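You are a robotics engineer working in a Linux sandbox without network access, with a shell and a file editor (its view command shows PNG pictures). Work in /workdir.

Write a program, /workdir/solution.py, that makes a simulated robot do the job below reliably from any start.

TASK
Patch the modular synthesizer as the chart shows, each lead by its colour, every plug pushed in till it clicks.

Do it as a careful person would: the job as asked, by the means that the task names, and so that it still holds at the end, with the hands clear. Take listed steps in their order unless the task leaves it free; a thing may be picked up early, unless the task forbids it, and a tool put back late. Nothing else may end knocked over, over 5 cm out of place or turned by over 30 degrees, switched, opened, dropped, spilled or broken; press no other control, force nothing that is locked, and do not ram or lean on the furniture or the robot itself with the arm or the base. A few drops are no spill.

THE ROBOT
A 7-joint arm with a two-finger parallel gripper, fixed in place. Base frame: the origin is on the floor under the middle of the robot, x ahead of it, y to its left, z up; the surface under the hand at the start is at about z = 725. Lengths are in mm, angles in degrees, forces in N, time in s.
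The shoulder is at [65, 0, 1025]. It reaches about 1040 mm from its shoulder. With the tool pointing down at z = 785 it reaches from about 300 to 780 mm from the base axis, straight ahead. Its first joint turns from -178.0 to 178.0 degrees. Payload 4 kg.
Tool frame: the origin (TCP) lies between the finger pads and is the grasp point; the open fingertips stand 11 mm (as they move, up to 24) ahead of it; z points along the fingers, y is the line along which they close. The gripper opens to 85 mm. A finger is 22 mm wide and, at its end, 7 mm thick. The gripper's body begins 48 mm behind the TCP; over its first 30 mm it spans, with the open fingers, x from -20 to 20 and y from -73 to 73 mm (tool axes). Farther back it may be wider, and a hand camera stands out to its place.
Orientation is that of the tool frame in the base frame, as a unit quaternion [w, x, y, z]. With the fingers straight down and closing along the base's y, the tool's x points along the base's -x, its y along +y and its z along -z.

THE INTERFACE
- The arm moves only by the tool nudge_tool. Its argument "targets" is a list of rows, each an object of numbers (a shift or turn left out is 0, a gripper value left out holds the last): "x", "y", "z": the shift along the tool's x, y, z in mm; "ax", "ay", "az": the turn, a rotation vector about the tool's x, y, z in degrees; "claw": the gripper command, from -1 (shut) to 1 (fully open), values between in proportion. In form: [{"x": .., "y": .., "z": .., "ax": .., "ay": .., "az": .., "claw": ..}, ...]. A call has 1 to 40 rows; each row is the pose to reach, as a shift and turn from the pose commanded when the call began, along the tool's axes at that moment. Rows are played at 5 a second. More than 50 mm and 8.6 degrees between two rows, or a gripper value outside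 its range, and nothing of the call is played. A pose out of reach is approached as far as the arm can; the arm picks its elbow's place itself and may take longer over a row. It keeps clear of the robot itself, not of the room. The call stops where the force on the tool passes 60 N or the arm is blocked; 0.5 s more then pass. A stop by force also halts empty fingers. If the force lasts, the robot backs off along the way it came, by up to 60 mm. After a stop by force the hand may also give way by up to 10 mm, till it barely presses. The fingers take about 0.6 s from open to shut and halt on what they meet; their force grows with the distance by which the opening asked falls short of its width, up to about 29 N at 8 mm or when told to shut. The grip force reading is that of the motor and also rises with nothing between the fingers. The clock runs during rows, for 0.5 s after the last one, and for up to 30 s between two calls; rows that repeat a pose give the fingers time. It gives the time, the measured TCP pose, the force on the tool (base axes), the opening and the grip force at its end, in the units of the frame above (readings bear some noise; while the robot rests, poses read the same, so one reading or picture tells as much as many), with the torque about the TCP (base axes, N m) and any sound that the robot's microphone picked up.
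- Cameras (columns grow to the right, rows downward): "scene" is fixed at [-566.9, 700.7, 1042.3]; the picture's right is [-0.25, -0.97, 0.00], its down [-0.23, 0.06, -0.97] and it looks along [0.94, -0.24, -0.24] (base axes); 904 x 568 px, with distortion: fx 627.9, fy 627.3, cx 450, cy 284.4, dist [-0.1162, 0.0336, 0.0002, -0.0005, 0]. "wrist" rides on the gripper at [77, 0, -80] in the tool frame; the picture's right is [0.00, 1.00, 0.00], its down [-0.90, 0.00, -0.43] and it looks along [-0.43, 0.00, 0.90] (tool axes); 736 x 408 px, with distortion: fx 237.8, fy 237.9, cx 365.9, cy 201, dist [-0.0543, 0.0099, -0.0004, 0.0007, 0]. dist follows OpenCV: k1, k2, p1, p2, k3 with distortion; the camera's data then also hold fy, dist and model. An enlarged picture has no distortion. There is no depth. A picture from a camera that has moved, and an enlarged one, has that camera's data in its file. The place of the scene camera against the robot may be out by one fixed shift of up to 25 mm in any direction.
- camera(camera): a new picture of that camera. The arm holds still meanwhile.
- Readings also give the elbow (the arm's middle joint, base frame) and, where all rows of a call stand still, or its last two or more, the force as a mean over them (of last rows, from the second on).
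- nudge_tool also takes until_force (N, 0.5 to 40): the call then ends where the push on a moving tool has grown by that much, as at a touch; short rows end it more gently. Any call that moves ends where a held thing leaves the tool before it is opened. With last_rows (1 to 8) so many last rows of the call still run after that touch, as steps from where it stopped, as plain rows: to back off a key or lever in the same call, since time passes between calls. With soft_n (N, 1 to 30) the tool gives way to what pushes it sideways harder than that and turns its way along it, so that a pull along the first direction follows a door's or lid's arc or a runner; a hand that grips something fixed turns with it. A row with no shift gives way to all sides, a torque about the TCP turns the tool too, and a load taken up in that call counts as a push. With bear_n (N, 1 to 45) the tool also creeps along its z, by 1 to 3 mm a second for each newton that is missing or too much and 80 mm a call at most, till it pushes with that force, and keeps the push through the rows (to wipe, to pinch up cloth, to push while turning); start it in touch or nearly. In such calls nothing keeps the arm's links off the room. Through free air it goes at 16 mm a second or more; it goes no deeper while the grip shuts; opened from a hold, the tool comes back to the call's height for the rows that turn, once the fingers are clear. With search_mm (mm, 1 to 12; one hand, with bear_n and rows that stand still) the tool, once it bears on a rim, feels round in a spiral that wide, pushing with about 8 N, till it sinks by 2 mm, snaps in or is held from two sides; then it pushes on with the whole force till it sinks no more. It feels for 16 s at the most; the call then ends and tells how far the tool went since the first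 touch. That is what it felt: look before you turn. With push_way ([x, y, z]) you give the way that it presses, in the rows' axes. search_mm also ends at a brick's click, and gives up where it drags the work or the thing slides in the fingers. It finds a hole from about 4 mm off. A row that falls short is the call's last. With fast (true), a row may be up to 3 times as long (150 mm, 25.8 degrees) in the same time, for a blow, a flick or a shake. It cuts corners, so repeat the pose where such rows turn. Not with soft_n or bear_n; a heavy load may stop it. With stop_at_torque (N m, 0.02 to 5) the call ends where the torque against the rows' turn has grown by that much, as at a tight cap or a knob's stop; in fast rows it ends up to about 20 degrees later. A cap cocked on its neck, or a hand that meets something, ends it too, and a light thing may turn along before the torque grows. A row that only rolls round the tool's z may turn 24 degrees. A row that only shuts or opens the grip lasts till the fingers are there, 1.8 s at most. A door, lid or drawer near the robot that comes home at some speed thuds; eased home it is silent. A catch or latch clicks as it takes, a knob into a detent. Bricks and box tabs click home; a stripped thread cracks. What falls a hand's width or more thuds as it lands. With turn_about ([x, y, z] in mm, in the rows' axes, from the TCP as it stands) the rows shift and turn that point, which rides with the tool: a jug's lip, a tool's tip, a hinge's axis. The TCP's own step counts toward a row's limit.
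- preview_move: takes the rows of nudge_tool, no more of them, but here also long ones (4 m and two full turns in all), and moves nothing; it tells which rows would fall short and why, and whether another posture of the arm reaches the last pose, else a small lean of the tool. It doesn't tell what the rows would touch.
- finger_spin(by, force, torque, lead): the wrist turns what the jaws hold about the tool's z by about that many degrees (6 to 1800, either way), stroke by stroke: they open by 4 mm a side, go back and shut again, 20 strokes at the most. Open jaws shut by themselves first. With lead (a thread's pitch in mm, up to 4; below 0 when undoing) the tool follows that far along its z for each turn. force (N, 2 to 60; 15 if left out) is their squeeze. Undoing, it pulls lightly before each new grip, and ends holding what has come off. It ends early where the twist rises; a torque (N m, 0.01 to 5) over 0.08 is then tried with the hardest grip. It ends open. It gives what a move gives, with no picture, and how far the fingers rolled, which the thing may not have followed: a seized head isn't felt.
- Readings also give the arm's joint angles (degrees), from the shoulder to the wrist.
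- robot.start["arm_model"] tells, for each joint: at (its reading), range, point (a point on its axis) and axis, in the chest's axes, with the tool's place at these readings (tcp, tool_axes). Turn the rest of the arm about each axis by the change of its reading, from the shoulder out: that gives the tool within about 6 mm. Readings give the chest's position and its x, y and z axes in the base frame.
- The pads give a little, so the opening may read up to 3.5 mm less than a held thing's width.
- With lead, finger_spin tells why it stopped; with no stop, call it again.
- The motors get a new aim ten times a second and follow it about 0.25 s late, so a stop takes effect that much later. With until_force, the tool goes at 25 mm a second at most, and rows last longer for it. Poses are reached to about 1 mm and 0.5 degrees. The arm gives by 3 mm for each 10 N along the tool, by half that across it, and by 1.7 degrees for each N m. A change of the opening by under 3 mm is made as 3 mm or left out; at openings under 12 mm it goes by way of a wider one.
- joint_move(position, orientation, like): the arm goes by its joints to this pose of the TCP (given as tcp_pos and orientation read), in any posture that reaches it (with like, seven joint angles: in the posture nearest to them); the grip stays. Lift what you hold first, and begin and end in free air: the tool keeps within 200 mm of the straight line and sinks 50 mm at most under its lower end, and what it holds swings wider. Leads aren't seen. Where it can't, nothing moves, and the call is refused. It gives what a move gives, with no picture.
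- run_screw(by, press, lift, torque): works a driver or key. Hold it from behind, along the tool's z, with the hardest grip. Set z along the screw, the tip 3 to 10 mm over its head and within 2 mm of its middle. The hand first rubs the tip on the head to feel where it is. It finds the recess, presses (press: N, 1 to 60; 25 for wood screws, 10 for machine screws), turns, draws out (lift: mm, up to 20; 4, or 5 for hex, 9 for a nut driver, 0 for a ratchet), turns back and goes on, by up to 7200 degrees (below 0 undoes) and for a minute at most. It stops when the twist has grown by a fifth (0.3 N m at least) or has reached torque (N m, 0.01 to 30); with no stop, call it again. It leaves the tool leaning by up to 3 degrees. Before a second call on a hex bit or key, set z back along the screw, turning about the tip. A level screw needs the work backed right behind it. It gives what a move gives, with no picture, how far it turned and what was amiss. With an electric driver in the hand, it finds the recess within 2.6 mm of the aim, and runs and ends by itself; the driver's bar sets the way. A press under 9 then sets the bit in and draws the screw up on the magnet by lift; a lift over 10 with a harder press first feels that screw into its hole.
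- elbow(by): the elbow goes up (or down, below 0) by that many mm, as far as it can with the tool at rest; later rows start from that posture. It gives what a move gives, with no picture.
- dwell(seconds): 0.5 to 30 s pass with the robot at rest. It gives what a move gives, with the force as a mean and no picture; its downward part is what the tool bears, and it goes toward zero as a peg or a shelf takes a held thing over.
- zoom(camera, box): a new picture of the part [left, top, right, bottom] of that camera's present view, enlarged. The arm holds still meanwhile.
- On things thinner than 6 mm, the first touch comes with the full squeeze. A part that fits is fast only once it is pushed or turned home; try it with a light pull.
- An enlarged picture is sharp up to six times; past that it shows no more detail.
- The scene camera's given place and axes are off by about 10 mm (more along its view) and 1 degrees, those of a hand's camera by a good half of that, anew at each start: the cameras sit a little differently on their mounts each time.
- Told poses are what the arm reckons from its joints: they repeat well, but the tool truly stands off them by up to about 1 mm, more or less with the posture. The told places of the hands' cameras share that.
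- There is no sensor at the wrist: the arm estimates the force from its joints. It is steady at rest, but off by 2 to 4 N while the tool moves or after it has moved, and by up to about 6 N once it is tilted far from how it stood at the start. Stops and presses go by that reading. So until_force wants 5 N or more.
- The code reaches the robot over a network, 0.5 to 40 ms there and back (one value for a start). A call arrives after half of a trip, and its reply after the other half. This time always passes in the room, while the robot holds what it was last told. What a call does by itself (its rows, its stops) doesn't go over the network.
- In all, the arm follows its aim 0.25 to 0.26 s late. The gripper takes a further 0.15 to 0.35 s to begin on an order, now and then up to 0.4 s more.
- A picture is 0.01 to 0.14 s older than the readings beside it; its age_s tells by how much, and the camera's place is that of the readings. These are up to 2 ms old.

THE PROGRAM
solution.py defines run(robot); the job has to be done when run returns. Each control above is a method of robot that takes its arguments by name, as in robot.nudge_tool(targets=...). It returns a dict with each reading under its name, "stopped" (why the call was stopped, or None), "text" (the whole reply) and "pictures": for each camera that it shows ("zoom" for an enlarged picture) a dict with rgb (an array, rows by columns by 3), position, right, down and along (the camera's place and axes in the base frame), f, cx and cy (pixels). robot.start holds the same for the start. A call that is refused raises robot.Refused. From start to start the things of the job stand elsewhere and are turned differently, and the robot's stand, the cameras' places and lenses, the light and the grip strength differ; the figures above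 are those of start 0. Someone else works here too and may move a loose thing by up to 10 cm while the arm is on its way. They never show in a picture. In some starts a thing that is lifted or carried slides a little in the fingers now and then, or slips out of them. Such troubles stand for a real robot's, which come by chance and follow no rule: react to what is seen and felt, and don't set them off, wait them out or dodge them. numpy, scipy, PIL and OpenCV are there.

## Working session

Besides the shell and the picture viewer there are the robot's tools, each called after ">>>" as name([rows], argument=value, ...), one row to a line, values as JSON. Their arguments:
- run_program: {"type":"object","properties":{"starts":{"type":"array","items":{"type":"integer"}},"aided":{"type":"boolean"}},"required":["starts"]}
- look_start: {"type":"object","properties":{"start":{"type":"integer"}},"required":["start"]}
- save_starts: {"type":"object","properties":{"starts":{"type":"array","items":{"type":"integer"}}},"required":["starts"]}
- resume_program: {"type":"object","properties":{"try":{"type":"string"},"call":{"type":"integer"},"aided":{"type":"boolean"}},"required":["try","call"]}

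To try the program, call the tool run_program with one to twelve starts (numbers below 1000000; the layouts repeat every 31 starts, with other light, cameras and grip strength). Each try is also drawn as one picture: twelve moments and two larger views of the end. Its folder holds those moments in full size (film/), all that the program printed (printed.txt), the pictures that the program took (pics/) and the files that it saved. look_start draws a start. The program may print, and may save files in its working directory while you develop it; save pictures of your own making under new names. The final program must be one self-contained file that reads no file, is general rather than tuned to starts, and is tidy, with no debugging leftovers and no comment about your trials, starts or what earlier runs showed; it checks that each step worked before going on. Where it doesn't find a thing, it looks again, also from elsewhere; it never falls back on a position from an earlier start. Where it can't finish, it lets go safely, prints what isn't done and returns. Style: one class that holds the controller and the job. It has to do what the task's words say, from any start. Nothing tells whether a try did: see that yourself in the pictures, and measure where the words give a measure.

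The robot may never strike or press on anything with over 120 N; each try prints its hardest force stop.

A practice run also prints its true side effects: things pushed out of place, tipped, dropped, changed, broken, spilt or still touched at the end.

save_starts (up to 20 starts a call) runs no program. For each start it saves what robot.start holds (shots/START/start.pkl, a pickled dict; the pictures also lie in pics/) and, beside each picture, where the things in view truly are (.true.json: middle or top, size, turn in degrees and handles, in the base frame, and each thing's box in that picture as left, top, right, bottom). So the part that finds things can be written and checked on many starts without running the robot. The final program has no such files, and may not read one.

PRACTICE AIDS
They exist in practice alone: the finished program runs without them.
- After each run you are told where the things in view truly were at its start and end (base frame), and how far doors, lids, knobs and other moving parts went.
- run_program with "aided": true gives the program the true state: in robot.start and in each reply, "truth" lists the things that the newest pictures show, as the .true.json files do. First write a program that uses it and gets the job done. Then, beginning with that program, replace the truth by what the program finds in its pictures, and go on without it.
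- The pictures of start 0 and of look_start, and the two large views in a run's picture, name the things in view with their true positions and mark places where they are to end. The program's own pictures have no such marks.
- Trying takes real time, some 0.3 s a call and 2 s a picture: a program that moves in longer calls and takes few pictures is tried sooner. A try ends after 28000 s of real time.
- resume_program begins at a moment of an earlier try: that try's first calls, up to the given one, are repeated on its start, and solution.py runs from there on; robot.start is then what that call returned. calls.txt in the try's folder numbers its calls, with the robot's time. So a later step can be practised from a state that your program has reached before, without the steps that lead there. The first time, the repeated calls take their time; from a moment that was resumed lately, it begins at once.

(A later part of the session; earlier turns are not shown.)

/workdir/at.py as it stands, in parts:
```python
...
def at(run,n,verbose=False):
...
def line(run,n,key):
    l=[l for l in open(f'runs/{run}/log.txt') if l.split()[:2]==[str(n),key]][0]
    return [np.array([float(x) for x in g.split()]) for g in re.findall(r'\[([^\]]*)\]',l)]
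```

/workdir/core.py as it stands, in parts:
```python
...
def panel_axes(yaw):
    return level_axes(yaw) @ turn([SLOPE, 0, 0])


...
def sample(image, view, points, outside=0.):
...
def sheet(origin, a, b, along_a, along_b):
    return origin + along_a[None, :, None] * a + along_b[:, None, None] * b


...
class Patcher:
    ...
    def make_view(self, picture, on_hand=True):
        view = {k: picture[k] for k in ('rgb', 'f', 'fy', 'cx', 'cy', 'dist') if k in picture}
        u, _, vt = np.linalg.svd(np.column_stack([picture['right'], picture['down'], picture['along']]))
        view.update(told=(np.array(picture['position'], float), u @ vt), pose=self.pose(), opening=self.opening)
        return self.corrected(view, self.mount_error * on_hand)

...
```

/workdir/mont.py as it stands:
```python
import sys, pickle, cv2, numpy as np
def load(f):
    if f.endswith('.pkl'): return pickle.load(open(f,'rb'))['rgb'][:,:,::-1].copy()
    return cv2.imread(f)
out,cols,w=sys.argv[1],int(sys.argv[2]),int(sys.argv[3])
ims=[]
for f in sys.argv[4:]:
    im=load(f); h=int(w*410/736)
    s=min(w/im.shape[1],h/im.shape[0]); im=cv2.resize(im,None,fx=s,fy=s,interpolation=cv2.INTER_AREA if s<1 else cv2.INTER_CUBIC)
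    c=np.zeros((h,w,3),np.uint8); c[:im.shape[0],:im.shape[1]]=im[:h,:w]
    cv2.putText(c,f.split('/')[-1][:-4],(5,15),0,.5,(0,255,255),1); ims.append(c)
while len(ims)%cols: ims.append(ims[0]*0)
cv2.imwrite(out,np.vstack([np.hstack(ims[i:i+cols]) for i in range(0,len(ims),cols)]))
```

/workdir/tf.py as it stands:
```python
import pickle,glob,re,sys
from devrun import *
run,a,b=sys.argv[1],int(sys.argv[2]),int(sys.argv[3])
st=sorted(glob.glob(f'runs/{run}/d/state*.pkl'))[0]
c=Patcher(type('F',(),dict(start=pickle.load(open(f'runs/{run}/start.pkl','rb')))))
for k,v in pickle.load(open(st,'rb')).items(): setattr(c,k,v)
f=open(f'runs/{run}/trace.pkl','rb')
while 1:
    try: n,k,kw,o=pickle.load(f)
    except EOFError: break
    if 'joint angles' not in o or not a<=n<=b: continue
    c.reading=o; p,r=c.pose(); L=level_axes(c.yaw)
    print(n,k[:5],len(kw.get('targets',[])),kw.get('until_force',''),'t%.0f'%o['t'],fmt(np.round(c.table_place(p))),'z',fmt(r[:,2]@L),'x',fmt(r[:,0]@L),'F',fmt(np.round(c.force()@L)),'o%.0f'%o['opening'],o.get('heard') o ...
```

View /workdir/m.jpg

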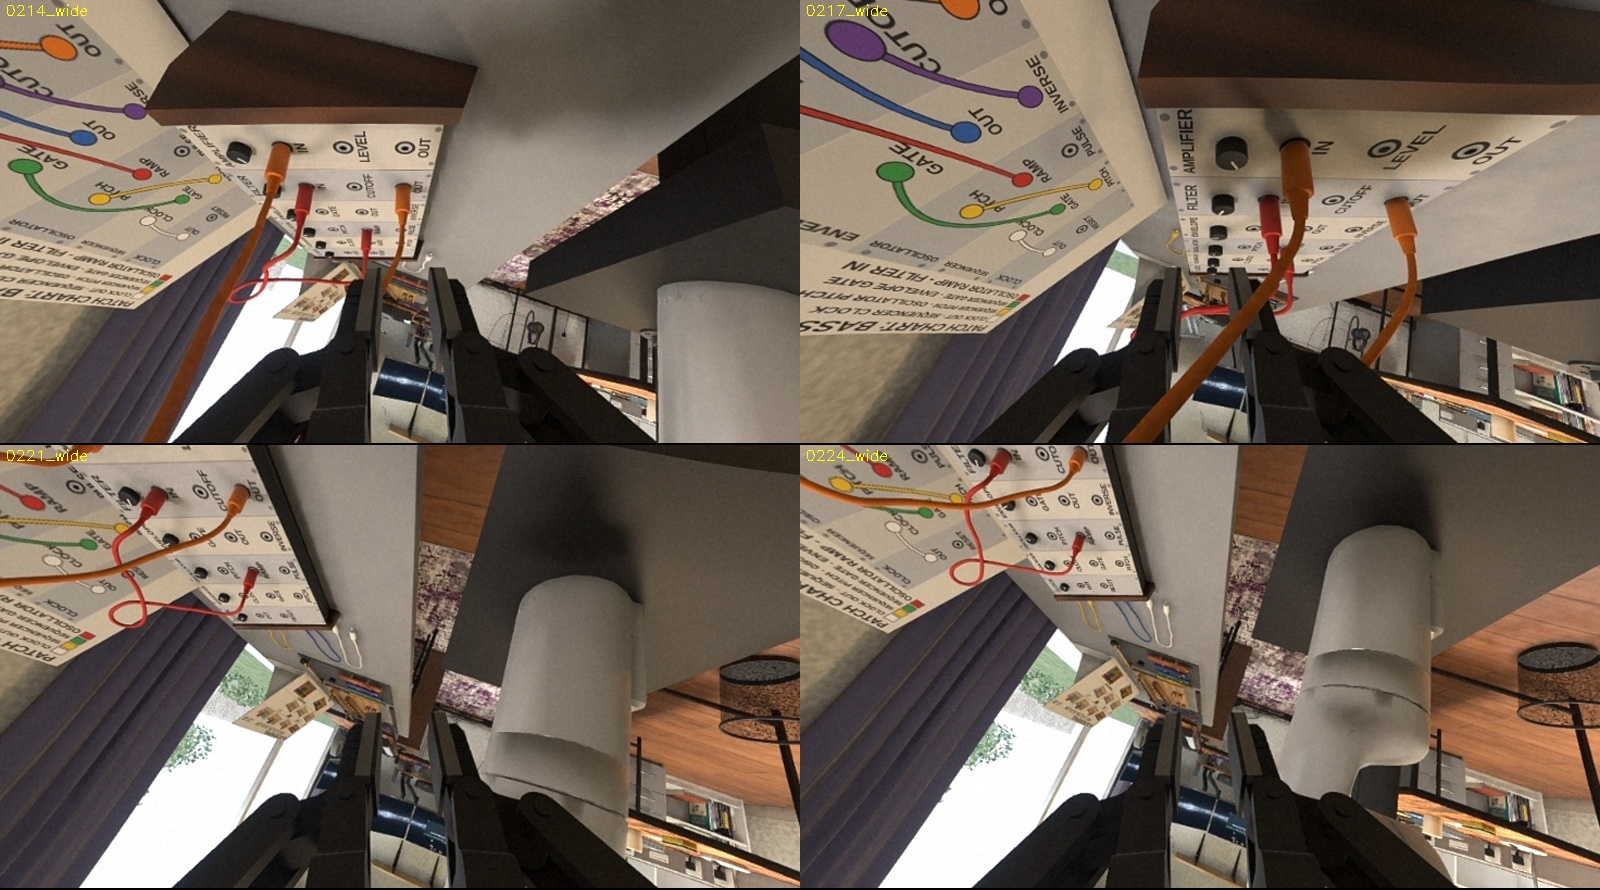

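```bash
cd /workdir && ./sum.sh 016_start8 | cut -c1-200; grep -n "thud\|laid\|=====\|in sight" runs/016_start8/log.txt | grep -A40 "===== orange" | head -60 | cut -c1-210
```

```text
## 016_start8
44 whi1 t47: s2 P35 sh12 >00 t p*5 R p*3 OK
87 whi2 t101: s1 P105 sh12 RG sk30 sh12 >10 t*2 p*3 OK
137 red1 t168: s2 P40 sh12 >21 t p*3 OK
170 red2 t206: s1 P45 sh12 RG sk30 sh12 >40 t p*3 OK
214 ora1 t261: s2 P90 sh12 RG sk90
240 ora1 t287: s2 c P60 sk60
266 ora1 t316: s1 P120 sk120 sh12 RG sk105 sh12 RG sk75 sh12 RG sk75 sh0
326 ora1 t384: s1 P90
349 ora1 t401: s1 P60 sh12 RG sk40 sh0 y
381 ora1 t430: s2 P90 sh12 RG sk45 sh0 y*4
409 ora1 t456: s1 P120 sh12 RG sk90 sh0
441 gre1 t486: s2 c P90 sh12 !thud,_thud,_thud RG sk30 sh12 STOP >11 t*2 p*3 OK
494 gre2 t548: s1 c P35 sh12 >30 t*3 p*3 OK
539 blu1 t598: s2 P75 sh12 RG sk30 sh12 >51 t p*3 OK
582 blu2 t650: s0 s1 CAB P65 pin RG sk30*2 sh12 >31 t*2 p*4 OK
645 yel1 t730: s2 P90 sh12 RG sk30 sh12 >20 t p*3 OK
688 yel2 t783: s1 c P35 sh12 RG sk30 sh12 >12 t p*3 OK
737 pur1 t849: s2 c x P75 sh12 RG sk45 sh12 >32 t p*3 OK
789 pur2 t913: s0*2 s1 P90 sh12 RG sk35 sh0
823 pur2 t955: s1 c P105 sh12 RG sk30*2 sh12 >41 t p*3 OK
890 ora1 t1045: s0 s1 c s1 c s0*2 s2 c*2 s0*2 s2 c*2 s0
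982 ora1 t1122: s2 c*2 s0*4 s1 c s0*3
1057 ora1 t1183: s1 c s0*2 s1 c s1 c s0*3
1123 ora1 t1235: s1 c s0*4 s2 c*2 s2 c*2 s0*2
1204 ora1 t1305: s0*5 s1 c s1 c s0
1267 ora1 t1362: s1 c s0*5 s1 c s0
1331 ora1 t1413: s0*6 s1 c s0
1409 ora1 t1488: s1 c s2 c*2 s0 s1 c s0*5 s1 c
133:214 ===== orange ((4 2) (5 0)) 261.40
135:219 in sight orange (0.67 0.63 0.41 0.40 0.40 0.38) ((0.75 True [265.3 -75.4 5.9] [-0.97 0.23 0.00]) (0.75 True [256.1 -112.3 6.1] [-0.97 0.24 0.00]))
146:232 laid True [192.8 -100.6 16.5] [-0.4 0.8 2.4]
151:240 ===== orange ((4 2) (5 0)) 287.30
153:248 in sight orange (0.60 0.59 0.43 0.41 0.39 0.39) ((0.84 True [195.6 -97.9 5.9] [-0.99 0.14 0.00]) (0.53 False [-138.4 21.6 81.3] [-0.77 0.27 -0.59]))
165:266 ===== orange ((4 2) (5 0)) 315.90
167:274 in sight orange (0.71 0.70 0.42 0.41 0.34) ((0.84 True [195.4 -97.6 5.8] [-0.99 0.14 0.00]))
180:293 laid True [127.3 -150.2 7.9] [-0.30 -0.30 0.60]
188:304 laid True [127.7 -125.0 7.4] [-0.40 -0.40 1.50]
196:316 laid True [223.6 99.9 7.3] [-0.50 -1.50 1.30]
202:326 ===== orange ((4 2) (5 0)) 383.50
204:335 in sight orange (0.56 0.43 0.42 0.36 0.36 0.36) ((0.77 True [229.0 -2.6 6.1] [-0.23 0.97 0.00]))
213:349 ===== orange ((4 2) (5 0)) 401.40
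215:358 in sight orange (0.55 0.47 0.42 0.40 0.38 0.36) ((0.80 True [229.1 -2.4 6.0] [-0.24 0.97 0.00]))
225:371 laid True [319.9 99.5 6.2] [-0.30 -1.20 0.30]
231:381 ===== orange ((4 2) (5 0)) 430.20
233:387 in sight orange (0.61 0.43 0.43 0.38 0.33) ((0.74 True [311.9 18.1 6.2] [-0.02 1.00 0.00]) (0.51 False [-141.7 -48.9 44.5] [0.12 -0.94 -0.32]))
243:400 laid True [287.5 74.7 6.2] [-0.70 -0.90 1.10]
252:409 ===== orange ((4 2) (5 0)) 455.90
254:418 in sight orange (0.57 0.43 0.40 0.40 0.40 0.36) ((0.75 True [293.3 8.5 6.1] [-0.17 0.99 0.00]))
264:431 laid True [255.6 74.7 6.8] [-0.10 0.60 1.30]
270:441 ===== green ((1 1) (3 0)) 486.20
272:446 in sight green (0.59 0.52) ((0.71 False [254.0 -25.7 5.1] [-0.86 -0.36 0.36]) (0.66 False [265.2 -48.1 3.5] [-0.90 -0.43 -0.06]))
284:462 HEARD thud, thud, thud
285:463 laid True [191.9 -75.4 6.8] [0.00 1.30 1.30]
308:494 ===== green ((3 0)) 547.70
310:498 in sight green (0.64 0.59 0.40 0.34) ((0.60 False [139.7 -71.9 41.6] [0.74 -0.39 0.55]))
341:539 ===== blue ((3 1) (5 1)) 598.30
343:544 in sight blue (0.63 0.62) ((0.80 True [-266.3 40.2 5.8] [0.96 0.29 0.00]) (0.79 True [-255.2 3.9 5.9] [0.96 0.29 0.00]))
353:557 laid True [-223.5 50.2 6.1] [-0.30 -0.40 0.40]
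368:582 ===== blue ((3 1)) 649.50
370:585 in sight blue () ()
373:589 in sight blue (0.54 0.35 0.35 0.34 0.34) ((0.76 True [-96.5 -74.7 5.9] [-0.98 0.20 0.00]))
384:611 laid True [65.0 -149.6 6.4] [-0.10 -0.90 1.50]
409:645 ===== yellow ((1 2) (2 0)) 730.40
411:650 in sight yellow (0.70 0.69) ((0.80 True [-268.5 84.4 5.9] [1.00 0.04 0.00]) (0.82 True [-269.1 121.9 5.9] [1.00 0.02 0.00]))
421:663 laid True [-224.2 49.3 8.0] [-0.20 -0.20 0.40]
437:688 ===== yellow ((1 2)) 782.70
439:692 in sight yellow (0.66) ((0.78 False [-240.8 28.3 8.0] [-0.73 0.63 -0.29]))
452:713 laid True [-288.6 -1.4 8.3] [1.6 -1.8 0.1]
467:737 ===== purple ((3 2) (4 1)) 848.60
469:742 in sight purple (0.61 0.61) ((0.66 False [260.3 109.2 7.4] [-0.89 -0.46 -0.01]) (0.75 True [242.3 141.9 5.9] [-0.87 -0.49 0.00]))
484:764 laid True [319.4 100.5 8.4] [0.40 -1.00 1.20]
499:789 ===== purple ((4 1)) 913.30
501:792 in sight purple () ()
504:795 in sight purple () ()
507:799 in sight purple (0.59) ((0.77 True [130.0 -120.5 5.9] [0.99 0.17 0.00]))
517:812 laid True [256.3 -125.1 7.3] [-0.40 -0.60 -0.30]
523:823 ===== purple ((4 1)) 954.80
525:827 in sight purple (0.55) ((0.63 False [198.1 -124.4 6.8] [0.99 0.16 0.04]))
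537:845 laid True [192.9 -149.3 7.6] [0.90 -0.80 0.00]
572:890 ===== orange ((4 2) (5 0)) 1044.60
574:899 in sight orange (0.43 0.43 0.42 0.42 0.42 0.41) ()
577:908 in sight orange (0.51 0.50 0.48 0.45 0.44 0.44) ((0.55 False [-140.6 -60.0 51.4] [-0.67 -0.07 -0.74]))
582:917 in sight orange (0.46 0.45 0.39) ((0.56 False [156.7 89.3 89.8] [0.84 0.21 -0.49]))
587:923 in sight orange () ()
590:932 in sight orange (0.51 0.51 0.50 0.48 0.48 0.46) ()
593:938 in sight orange (0.44 0.40 0.39 0.34 0.33) ((0.50 False [138.0 6.4 76.4] [-0.74 -0.41 0.53]) (0.51 False [137.8 -19.1 67.3] [-0.75 -0.36 0.55]))
600:952 in sight orange (0.53 0.47 0.41 0.41 0.28) ()
603:961 in sight orange (0.51 0.48 0.46 0.43 0.41 0.40) ()
```

```bash
cd /workdir && D=runs/016_start8/d; ls $D | grep "survey.*jpg" | sed -n 8,20p | tr '\n' ' '; python mont.py m.jpg 3 640 $(ls $D/*survey*.jpg | awk -F/ '{n=substr($NF,1,4)+0; if(n>=214&&n<=500) print}' | head -9); python tf.py 016_start8 420 464
```

```text
0329_survey_orange.jpg 0352_survey_orange.jpg 0384_survey_orange.jpg 0412_survey_orange.jpg 0444_survey_green.jpg 0497_survey_green.jpg 0542_survey_blue.jpg 0585_survey_blue.jpg 0588_survey_blue.jpg 0648_survey_yellow.jpg 0691_survey_yellow.jpg 0740_survey_purple.jpg 0792_survey_purple.jpg 420 nudge 7  t465 [289.0 33.0 80.0] z [0.08 -0.49 -0.87] x [-0.14 0.85 -0.50] F [-1.00 -1.00 0.00] o22  
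423 nudge 1  t466 [289.0 32.0 64.0] z [0.09 -0.54 -0.84] x [-0.14 0.83 -0.54] F [-1.00 0.00 1.00] o22  
424 nudge 9 12 t468 [290.0 20.0 28.0] z [0.09 -0.54 -0.84] x [-0.14 0.82 -0.55] F [-1.00 -0.00 1.00] o22  
426 nudge 1  t469 [290.0 20.0 28.0] z [0.09 -0.54 -0.84] x [-0.14 0.83 -0.55] F [-1.00 -0.00 1.00] o12  
427 nudge 4  t470 [291.0 21.0 78.0] z [0.09 -0.54 -0.84] x [-0.14 0.83 -0.55] F [0.00 1.00 -0.00] o12  
430 nudge 14  t475 [261.0 62.0 62.0] z [0.16 -0.48 -0.86] x [-0.28 0.82 -0.51] F [-0.00 1.00 1.00] o12  
431 nudge 11 11 t477 [252.0 86.0 28.0] z [0.16 -0.48 -0.86] x [-0.28 0.82 -0.51] F [-1.00 0.00 1.00] o12  
432 nudge 1  t479 [252.0 86.0 27.0] z [0.16 -0.48 -0.86] x [-0.28 0.82 -0.51] F [-0.00 -1.00 1.00] o16  
435 nudge 8 16 t482 [256.0 75.0 25.0] z [-0.00 -0.01 -1.00] x [-0.32 0.95 -0.01] F [-0.0 -1.0 2.0] o16  
437 nudge 1  t483 [256.0 75.0 25.0] z [-0.00 -0.01 -1.00] x [-0.32 0.95 -0.01] F [-0.00 -1.00 1.00] o0  
438 nudge 1  t484 [256.0 75.0 25.0] z [-0.00 -0.01 -1.00] x [-0.32 0.95 -0.01] F [-0.00 -1.00 1.00] o22  
440 nudge 7  t486 [256.0 75.0 135.0] z [-0.00 -0.00 -1.00] x [-0.32 0.95 -0.00] F [-0.00 -1.00 0.00] o22  
443 nudge 5  t488 [241.0 -16.0 222.0] z [0.00 0.20 -0.98] x [0.01 0.98 0.20] F [0.00 -0.00 -0.00] o22  
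448 nudge 8  t491 [292.0 -7.0 167.0] z [-0.30 -0.25 -0.92] x [0.49 0.79 -0.38] F [-1.00 -0.00 1.00] o22  
451 nudge 21  t497 [254.0 -25.0 80.0] z [-0.00 -0.00 -1.00] x [-0.88 -0.47 0.00] F [0.00 -1.00 0.00] o22  
452 nudge 1  t498 [254.0 -25.0 80.0] z [-0.00 -0.00 -1.00] x [-0.88 -0.47 0.00] F [0.00 -1.00 0.00] o22  
455 nudge 1  t499 [254.0 -24.0 63.0] z [-0.00 -0.00 -1.00] x [-0.88 -0.48 0.00] F [-0.00 -1.00 1.00] o22  
456 nudge 9 12 t501 [253.0 -22.0 29.0] z [0.00 0.00 -1.00] x [-0.88 -0.48 0.00] F [-3.0 -0.0 8.0] o22  
458 nudge 1  t503 [253.0 -24.0 27.0] z [0.00 0.00 -1.00] x [-0.88 -0.48 -0.00] F [-1.0 -1.0 6.0] o12  
459 nudge 4  t504 [253.0 -25.0 74.0] z [-0.00 -0.00 -1.00] x [-0.88 -0.48 0.00] F [-1.00 -1.00 0.00] o12  
462 nudge 14  t508 [212.0 -62.0 64.0] z [-0.01 -0.01 -1.00] x [-0.83 -0.56 0.02] F [0.00 -1.00 -0.00] o12 thud, thud, thud 
463 nudge 11 11 t511 [192.0 -76.0 29.0] z [-0.01 -0.01 -1.00] x [-0.83 -0.56 0.02] F [-1.00 1.00 1.00] o12  
464 nudge 1  t512 [192.0 -76.0 29.0] z [-0.01 -0.01 -1.00] x [-0.83 -0.56 0.02] F [-1.00 1.00 1.00] o16  
```

View /workdir/m.jpg

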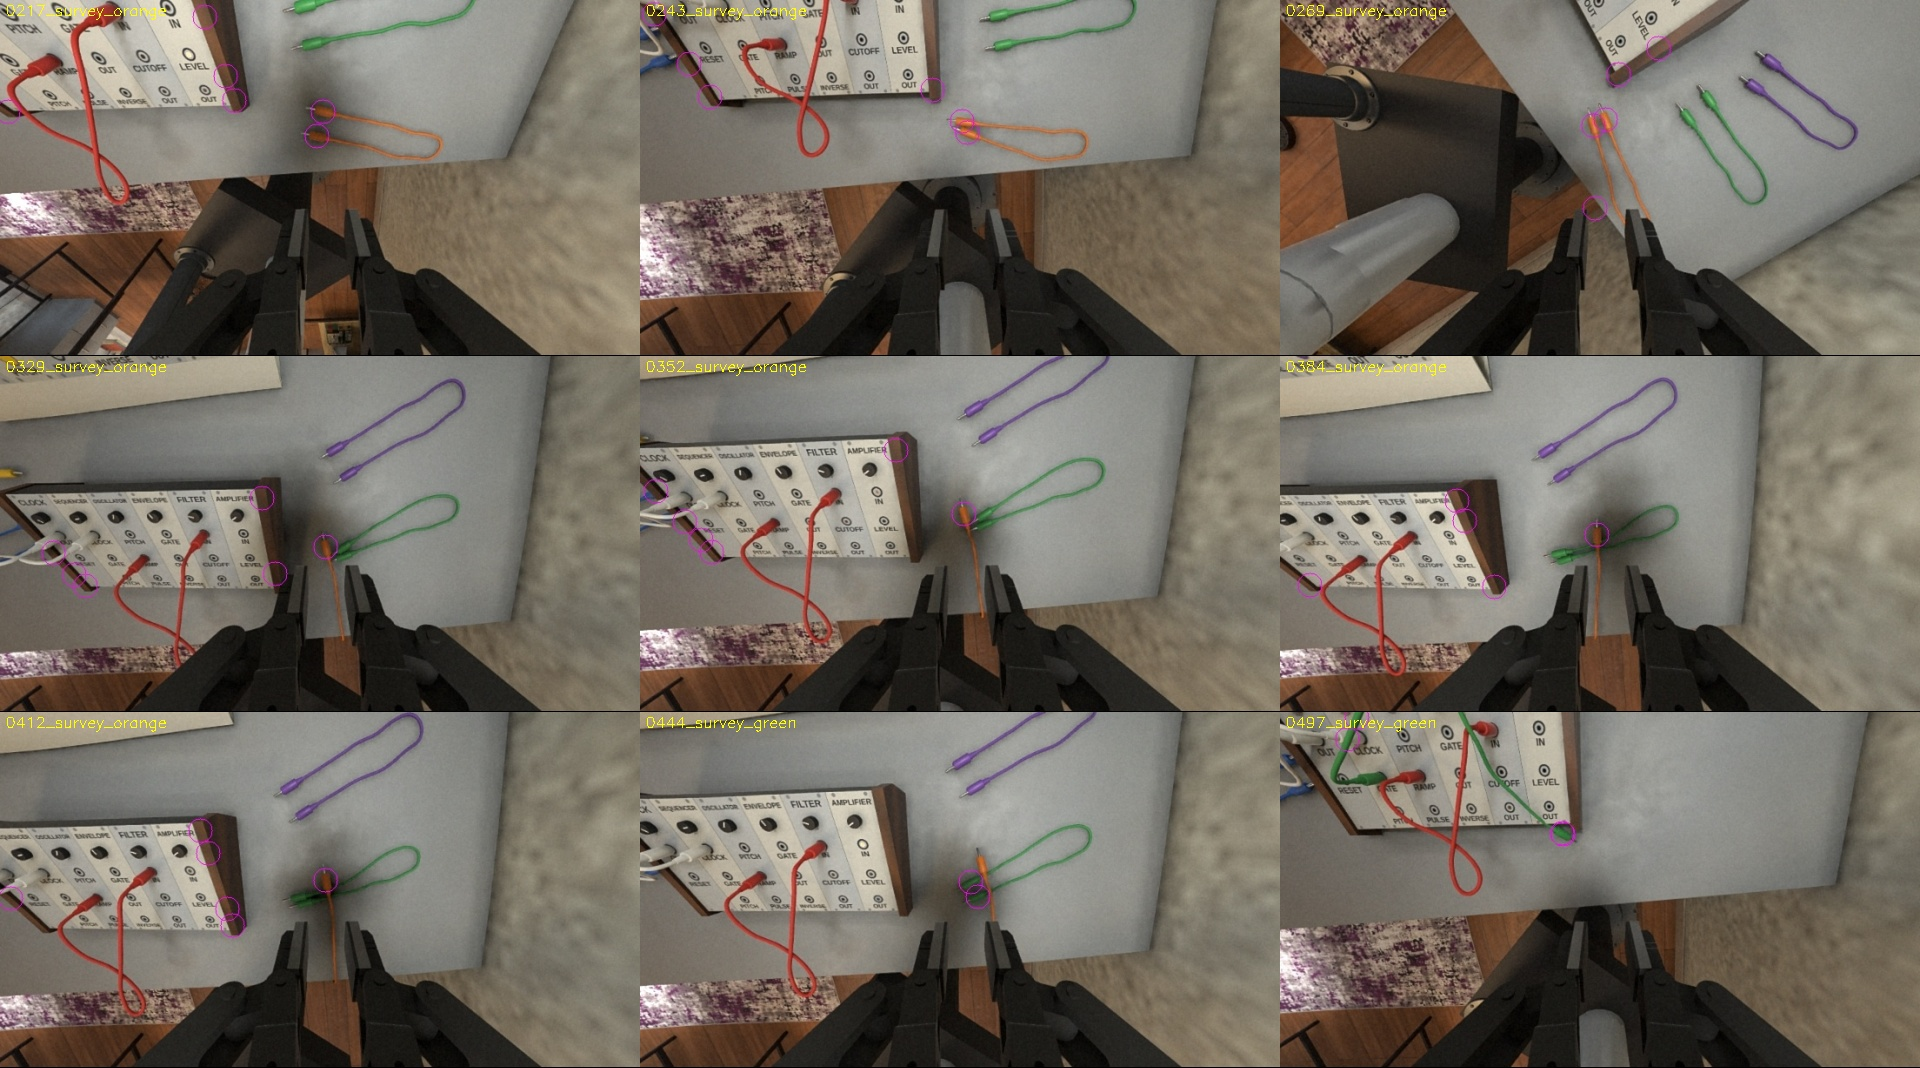

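```bash
cd /workdir && sed -n '/^976 =====/,/^1061 =====/p' runs/016_start3/log.txt | grep -v "preview\|went\|to table\|elbow" | cut -c1-170 | grep -v "seat .*False$" ; grep " seat " runs/016_start1/log.txt | cut -c1-150; sed -n '/REPAIR/,$p' runs/016_start1/log.txt | cut -c1-150 | head -22; sed -n '/^806 =====/,/^837 =====/p' runs/016_start1/log.txt | grep "push\|touch\|INS\|held" | cut -c1-150;  ls runs/016_start1/d | tail -12 | grep jpg;  ls runs/016_start3/d | grep jpg | awk -F_ '$1>=976 && $1<=1061' | tr '\n' ' '
```

```text
976 ===== yellow ((1 2)) 1160.70
980 in sight yellow (0.62 0.48 0.46 0.45 0.44 0.42) ((0.85 False [26.5 -90.8 19.4] [0.33 -0.14 -0.93]))
980 costs (83.84) (0.36)
983 confirm [0.67 0.84] [29.6 -92.3 24.8] [0.28 -0.12 -0.95]
987 plan 46.48 30 [82 52 0 104 53 53 53] ((1 2) 220.00 0.14)
989 hover [0.80 0.68 0.84] 0.15 [29.0 -92.1 24.8] [0.29 -0.12 -0.95] [79 52 -15 103 56 65 46]
991 at grasp [-0.21 -0.32 -0.00] [0.10 0.30 0.20]
992 straddling [0.76] [0.76] [2.4 -1.5 -0.5] 4.21
993 shut 12.00 41.00
995 held 0.65 tip [4.6 0.2 52.1] angle 24.13 -0.34 was [7.6 0.0 46.7] 30.16
997 carry (1 2) 220.00 1.51 22.37 [80 31 -16 118 73 49 22]
1001 held 0.64 tip [4.6 -0.1 52.1] angle 24.17 -0.26 was [4.6 0.2 52.1] 24.13
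1002 above [0.5 -0.7 8.5] True [-0.26 -0.07 -0.00] [-0.24 -0.45 0.59]
1003    move ended stopped in row 8: the force on the tool changed by as much as was asked; the commanded pos 6.15 [-0.50 -0.50 1.10] [80 43 -11 116 86 45 9]
1003 touch [-0.2 -1.6 -3.8] [-0.03 -0.29 1.28] None
1004 push [-0.0 -0.7 -3.8] [1.1 -2.4 17.2] None
1005 push [-0.3 -0.3 -3.9] [0.5 -3.0 20.4] None
1009 regripped in jack 20 0 12.00
1010 push [-2.0 0.3 -9.7] [-1.5 -0.9 6.3] None
1011 push [0.3 1.1 -12.2] [-1.3 -0.0 4.4] None
1012 push [0.3 1.4 -12.2] [-0.2 -0.2 10.4] None
1013 push [0.2 1.9 -12.5] [-0.4 -1.5 16.5] None
1014 push [0.2 2.5 -12.5] [-0.6 -1.8 22.9] None
1015 push [0.1 3.0 -12.7] [0.0 -2.4 27.5] None
1019 regripped in jack 8 11 0.00
1022 regripped in jack 25 -2 11.20
1023 push [-1.8 0.7 -9.1] [-1.9 0.1 5.0] None
1024 push [-1.4 1.5 -9.8] [-1.2 -0.4 10.1] None
1025 push [-1.0 2.0 -9.4] [-0.4 -1.7 16.9] None
1026 push [-1.4 3.3 -9.3] [-1.1 -1.8 24.0] None
1027 push [-2.8 5.4 -5.9] [-1.4 -1.0 34.6] None
1031 regripped in jack 8 13 2.90
1031 UNCLICKED yellow (1 2) True [65 37 -16 115 73 29 33] 1234.40
1044    rehearsal failed 15
1048 seat (3 0) green [[0.75 0.59 0.64 0.64] [0.36 0.52 0.39 0.40]] True
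1048 seat (1 1) green [[0.50 0.50 0.51 0.27] [0.31 0.37 0.24 0.16]] True
1048 seat (2 1) red [[0.41 0.39 0.35 0.48] [0.16 0.30 0.30 0.26]] True
1048 seat (4 0) red [[0.75 0.56 0.55 0.49] [0.35 0.49 0.47 0.30]] True
1048 seat (5 1) blue [[0.30 0.68 0.60 0.52] [0.12 0.40 0.51 0.37]] True
1048 seat (3 2) purple [[0.56 0.24 0.32 0.48] [0.31 0.15 0.17 0.39]] True
1048 REPAIR yellow (1 2)
1050 carry (1 2) 250.00 20.07 40.03 [77 30 -15 130 103 42 23]
1055 regripped in jack 20 0 0.00
1061 ===== purple ((4 1)) 1272.70
1208 seat (2 1) red [[0.05 0.10 0.09 0.09] [-0.03 0.07 -0.03 0.04]] True
1208 seat (4 2) orange [[0.41 0.75 0.72 0.33] [0.29 0.45 0.47 0.23]] True
1208 seat (0 0) white [[0.00 0.53 0.36 0.32] [0.00 0.26 0.13 0.30]] True
1208 seat (1 0) white [[0.41 0.27 0.43 0.33] [0.10 0.01 0.03 0.12]] False
1208 seat (1 1) green [[0.43 0.46 0.46 0.55] [0.29 0.50 0.23 0.58]] True
1208 seat (3 0) green [[0.74 0.46 0.70 0.67] [0.36 0.43 0.40 0.40]] True
1208 seat (3 1) blue [[0.46 0.62 0.70 0.35] [0.22 0.51 0.38 0.30]] True
1208 seat (5 1) blue [[0.65 0.73 0.59 0.74] [0.33 0.44 0.54 0.41]] True
1208 seat (4 1) purple [[0.71 0.61 0.61 0.55] [0.33 0.45 0.47 0.27]] True
1208 seat (3 2) purple [[0.68 0.59 0.59 0.55] [0.36 0.42 0.33 0.48]] True
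1208 seat (1 2) yellow [[0.79 0.65 0.65 0.73] [0.37 0.42 0.32 0.59]] True
1208 seat (2 0) yellow [[0.67 0.71 0.62 0.66] [0.47 0.59 0.18 0.46]] False
1208 REPAIR green (1 1)
1210 carry (1 1) 200.00 69.98 65.84 [48 35 5 101 45 52 30]
1215 regripped in jack 20 0 11.90
1216 push [0.3 0.8 -6.7] [-2.1 -4.0 10.4] None
1217 push [0.5 0.9 -7.3] [-1.2 -3.4 16.5] None
1218 push [0.8 0.6 -9.4] [-2.2 -3.8 14.6] None
1219 push [1.2 0.3 -12.0] [-2.6 -3.5 17.0] None
1220 push [1.2 0.6 -14.1] [-1.8 -4.0 15.1] None
1221 push [1.2 0.7 -15.2] [-1.6 -4.5 21.2] None
1225 regripped in jack 8 11 6.80
1226 push [0.2 0.8 -6.8] [-1.9 -2.7 6.6] None
1227 push [0.0 0.9 -7.0] [-0.7 -3.5 12.9] None
1228 push [0.0 1.1 -7.5] [-2.0 -4.4 18.2] None
1229 push [-0.2 1.6 -8.4] [-1.6 -4.0 20.3] None
1230 push [-0.3 1.6 -9.5] [-3.7 -4.9 21.5] None
1231 push [-0.7 1.4 -10.2] [-3.3 -5.6 26.6] None
1232 push [-1.1 1.1 -10.4] [-3.2 -6.5 33.1] None
1236 regripped in jack 25 -2 11.90
1237 push [0.3 0.5 -6.4] [-2.8 -3.4 9.8] None
1238 push [0.7 0.6 -7.3] [-3.3 -3.2 11.4] None
1239 push [0.5 0.6 -9.0] [-3.5 -2.8 15.1] None
1240 push [0.9 0.8 -11.2] [-3.8 -3.8 15.5] None
821 held 0.70 tip [15.8 0.5 43.1] angle 44.66 -0.05 was [15.8 0.0 42.9] 44.82
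828 held 0.56 tip [15.9 0.1 43.1] angle 44.73 -0.02 was [15.8 0.5 43.1] 44.66
830 touch [0.1 0.2 -6.6] [-2.2 -0.6 3.8] None
831 push [-0.2 0.1 -8.8] [-2.8 -1.3 10.1] None
832 push [0.6 0.3 -12.1] [-2.6 -3.0 8.9] snap
833 INSERTED green (1 1) True [49 58 1 86 56 68 14] 972.10
0976_scene.jpg 0979_survey_yellow.jpg 0980_examine_yellow.jpg 0983_confirm_yellow.jpg 0989_hover_yellow.jpg 0992_straddle_yellow.jpg 0995_held_yellow.jpg 1001_held_yellow.jpg 1035_scene.jpg 1038_inspect.jpg 1041_inspect.jpg 1044_inspect.jpg 1048_inspect.jpg 
```

```bash
cd /workdir && D=runs/016_start3/d; python mont.py m.jpg 2 800 $D/1001_held_yellow.jpg $D/1035_scene.jpg $D/1041_inspect.jpg $D/0995_held_yellow.jpg; python tf.py 016_start3 998 1012; python - <<'E'
from at import *
import collections
# touch depth against outcome
for f in sorted(glob.glob('runs/016_start*/log.txt')):
    L=[l for l in open(f)]
    out=[]
    for i,l in enumerate(L):
        w=l.split()
        if len(w)>1 and w[1]=='touch':
            z=float(re.findall(r'\[([^\]]*)\]',l)[0].split()[2])
            if z<-1.5:
                nxt=[m.split()[1] for m in L[i+1:i+40] if m.split()[1] in('INSERTED','UNCLICKED','NOT','touch','regripped')][0]
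                out.append('%.1f%s'%(z,'' if nxt=='INSERTED' else nxt[:3]))
    print(f[5:16],' '.join(out))
E
```

```text
999 nudge 2  t1188 [-88.0 -83.0 132.0] z [0.31 0.56 -0.77] x [-0.70 -0.41 -0.58] F [0.00 1.00 1.00] o12  
1000 nudge 9 12 t1190 [-88.0 -70.0 96.0] z [0.31 0.56 -0.77] x [-0.70 -0.41 -0.58] F [0.00 -1.00 1.00] o12  
1002 nudge 3  t1191 [-87.0 -68.0 93.0] z [0.31 0.56 -0.77] x [-0.70 -0.41 -0.58] F [-0.00 -1.00 0.00] o12  
1003 nudge 8 8 t1194 [-88.0 -65.0 81.0] z [0.31 0.56 -0.77] x [-0.70 -0.41 -0.58] F [-0.00 -1.00 1.00] o12  in row 8: the force on the tool changed by
1004 nudge 7  t1196 [-88.0 -64.0 81.0] z [0.32 0.56 -0.77] x [-0.70 -0.41 -0.59] F [1.0 -8.0 15.0] o12  
1005 nudge 5  t1197 [-89.0 -64.0 81.0] z [0.32 0.57 -0.76] x [-0.70 -0.41 -0.59] F [0.0 -10.0 18.0] o12  
1006 nudge 4  t1198 [-88.0 -64.0 81.0] z [0.31 0.57 -0.76] x [-0.70 -0.41 -0.59] F [1.00 1.00 0.00] o12  
1007 nudge 1  t1200 [-88.0 -64.0 81.0] z [0.31 0.57 -0.76] x [-0.70 -0.41 -0.59] F [1.00 1.00 0.00] o22  
1008 nudge 3 16 t1201 [-85.0 -58.0 75.0] z [0.26 0.53 -0.81] x [-0.72 -0.45 -0.53] F [0.00 0.00 0.00] o22  
1009 nudge 1  t1202 [-85.0 -58.0 76.0] z [0.26 0.53 -0.81] x [-0.72 -0.45 -0.53] F [-0.00 0.00 0.00] o12  
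1010 nudge 6  t1204 [-87.0 -58.0 73.0] z [0.26 0.53 -0.81] x [-0.72 -0.45 -0.53] F [-1.0 -3.0 6.0] o11  
1011 nudge 5  t1205 [-85.0 -56.0 71.0] z [0.27 0.53 -0.81] x [-0.72 -0.45 -0.53] F [-1.0 -2.0 4.0] o11  
1012 nudge 5  t1207 [-85.0 -56.0 71.0] z [0.26 0.53 -0.80] x [-0.72 -0.44 -0.53] F [-0.0 -4.0 10.0] o11  
016_start1/ -6.9 -7.5 -8.0 -7.7 -6.6 -7.0 -5.7 -7.3 -7.1 -5.7 -7.0 -6.0
016_start10 -7.8 -6.2 -4.6 -4.6 -4.6 -4.9 -5.0 -4.2 -7.5 -10.1NOT -10.0NOT -9.9NOT -10.0NOT -10.4NOT -9.9NOT -10.3NOT -10.2NOT -10.3NOT -10.2NOT -10.0NOT -10.3NOT -10.3NOT -10.5NOT
016_start11 -7.9 -7.6 -7.3 -6.6reg -7.8 -7.4 -5.3 -5.0 -4.2 -7.6 -7.4 -8.0 -7.6 -5.5
016_start14 -6.1 -7.0 -6.9reg -6.8 -5.9 -6.7 -7.7 -7.6 -7.5 -7.6 -7.9 -6.6 -4.5 -4.8
016_start15 -7.6 -5.6reg -7.3 -7.6 -7.0 -6.1 -8.0 -7.6 -7.7 -7.0 -7.6 -6.6 -5.4 -6.6 -2.0tou -6.5
016_start2/ -7.8 -7.6 -7.2 -5.8 -10.0NOT -9.8NOT -5.9NOT -7.0NOT -8.9NOT -9.3NOT
016_start21 -7.8 -7.5 -7.6reg -7.1 -7.4 -5.7 -8.2 -7.7 -7.8 -6.0reg -7.6 -6.2 -7.5 -5.8
016_start3/ -7.4 -7.8 -7.4 -7.7 -7.1 -7.6 -7.4 -6.7 -4.8 -4.6reg -4.7 -7.6 -3.8reg
016_start4/ -7.2 -6.2 -2.3tou -6.5 -6.8 -6.7 -5.3 -6.9 -5.0 -6.8 -5.1 -5.1 -6.6 -7.5 -7.4
016_start5/ -7.8 -7.4 -7.7 -7.8 -7.2 -7.1 -7.2 -7.6 -7.1 -6.9 -7.2 -7.7 -7.1 -5.5
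016_start6/ -7.3 -7.1 -6.8 -6.7 -6.7
016_start8/ -7.6reg -2.3tou -8.5 -7.4 -7.4 -8.0 -1.8tou -8.0 -7.5 -6.2 -7.2 -7.1 -6.9 -7.3
```

View /workdir/m.jpg

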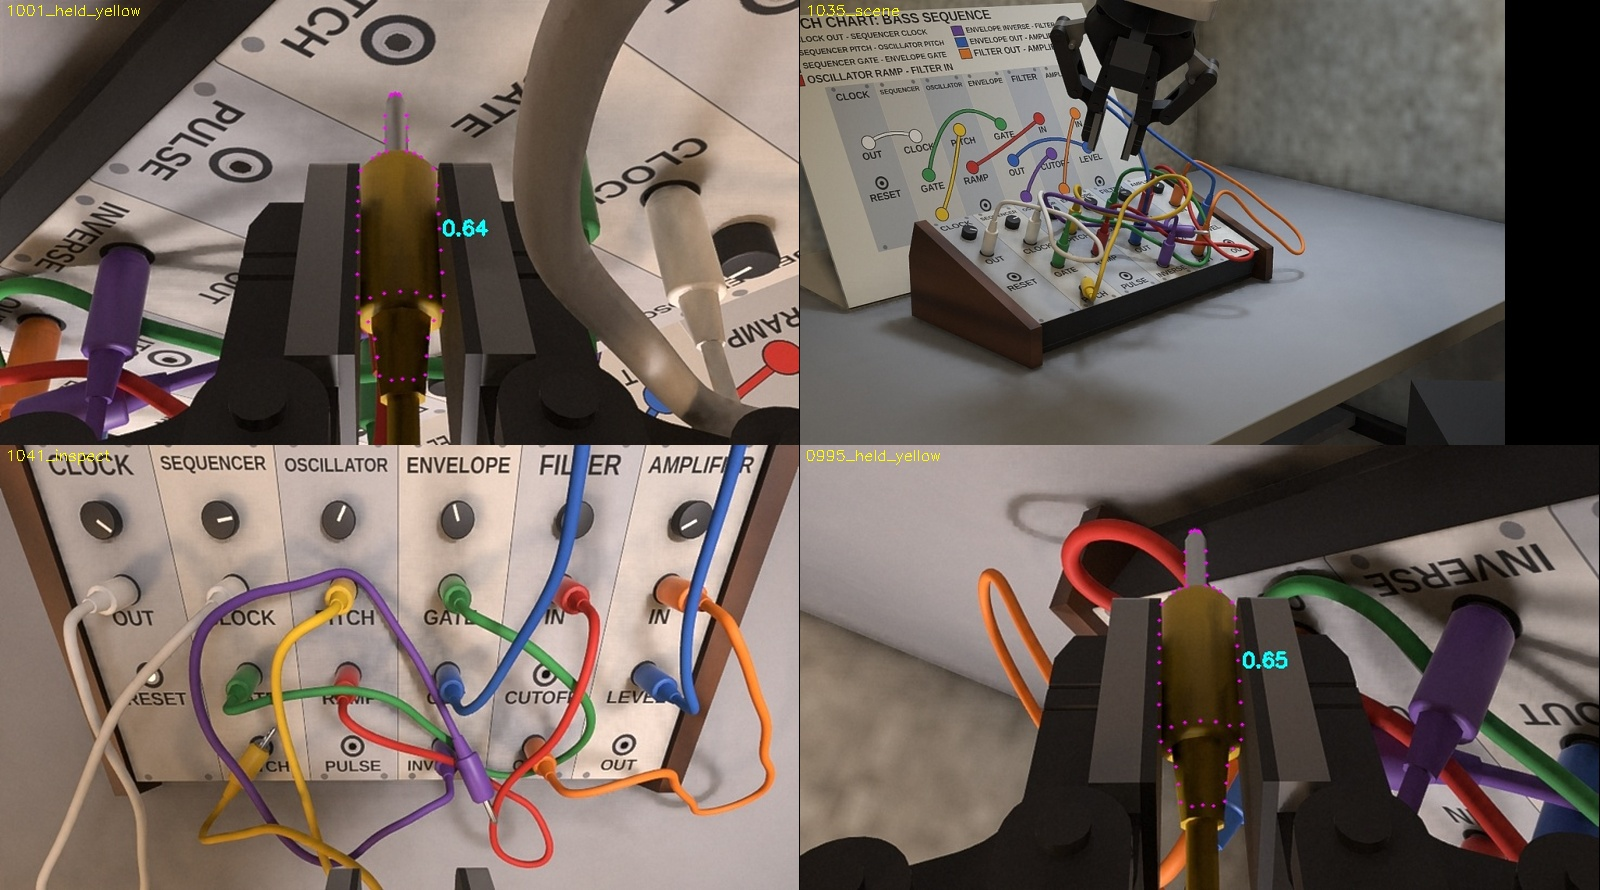

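```bash
cd /workdir && ls runs/016_start6/pics | head -24 | tr '\n' ' '; cat runs/016_start6/pics/$(ls runs/016_start6/pics | grep zoom.json | head -1); cat > t12.py <<'E'
from at import *
import json
def load(c,f):
    j=json.load(open(f[:-4]+'.json')); j['rgb']=cv2.imread(f)[:,:,::-1].copy(); return c.make_view(j)
def flat(c,view,m=0,s=1.):
    u,v,_=panel_axes(c.yaw).T
    return sample(view['rgb'],view,sheet(c.origin,u,v,np.arange(-170.-m,171+m,s),np.arange(-75.-m,125+m,s)))
if __name__=='__main__':
    c=at('016_start6',40)
    fs=sorted(glob.glob('runs/016_start6/pics/*zoom.png'))[:5]
    ims=[flat(c,load(c,f),0,.4)[::-1,:,::-1].copy() for f in fs]
    ims.append(np.median(ims,0).astype(np.uint8))
    for im in ims:
        for v in (-60,-50,100): cv2.line(im,(0,int((124.6-v)/.4)),(60,int((124.6-v)/.4)),(255,0,255),1)
    cv2.imwrite('m.jpg',np.vstack([np.hstack(ims[i:i+2]) for i in (0,2,4)]))
E
python t12.py
```

```text
000_scene.json 000_scene.png 000_wrist.json 000_wrist.png 002_scene.json 002_scene.png 007_wrist.json 007_wrist.png 011_zoom.json 011_zoom.png 014_zoom.json 014_zoom.png 018_zoom.json 018_zoom.png 026_zoom.json 026_zoom.png 030_zoom.json 030_zoom.png 033_zoom.json 033_zoom.png 037_zoom.json 037_zoom.png 040_wrist.json 040_wrist.png {"position": [375.9, 336.0, 1028.0], "right": [0.6573, 0.6874, 0.3091], "down": [0.6481, -0.7248, 0.2336], "along": [0.3846, 0.0468, -0.9219], "f": 521.1, "cx": 368.4, "cy": 342.3, "age_s": 0.027}
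```

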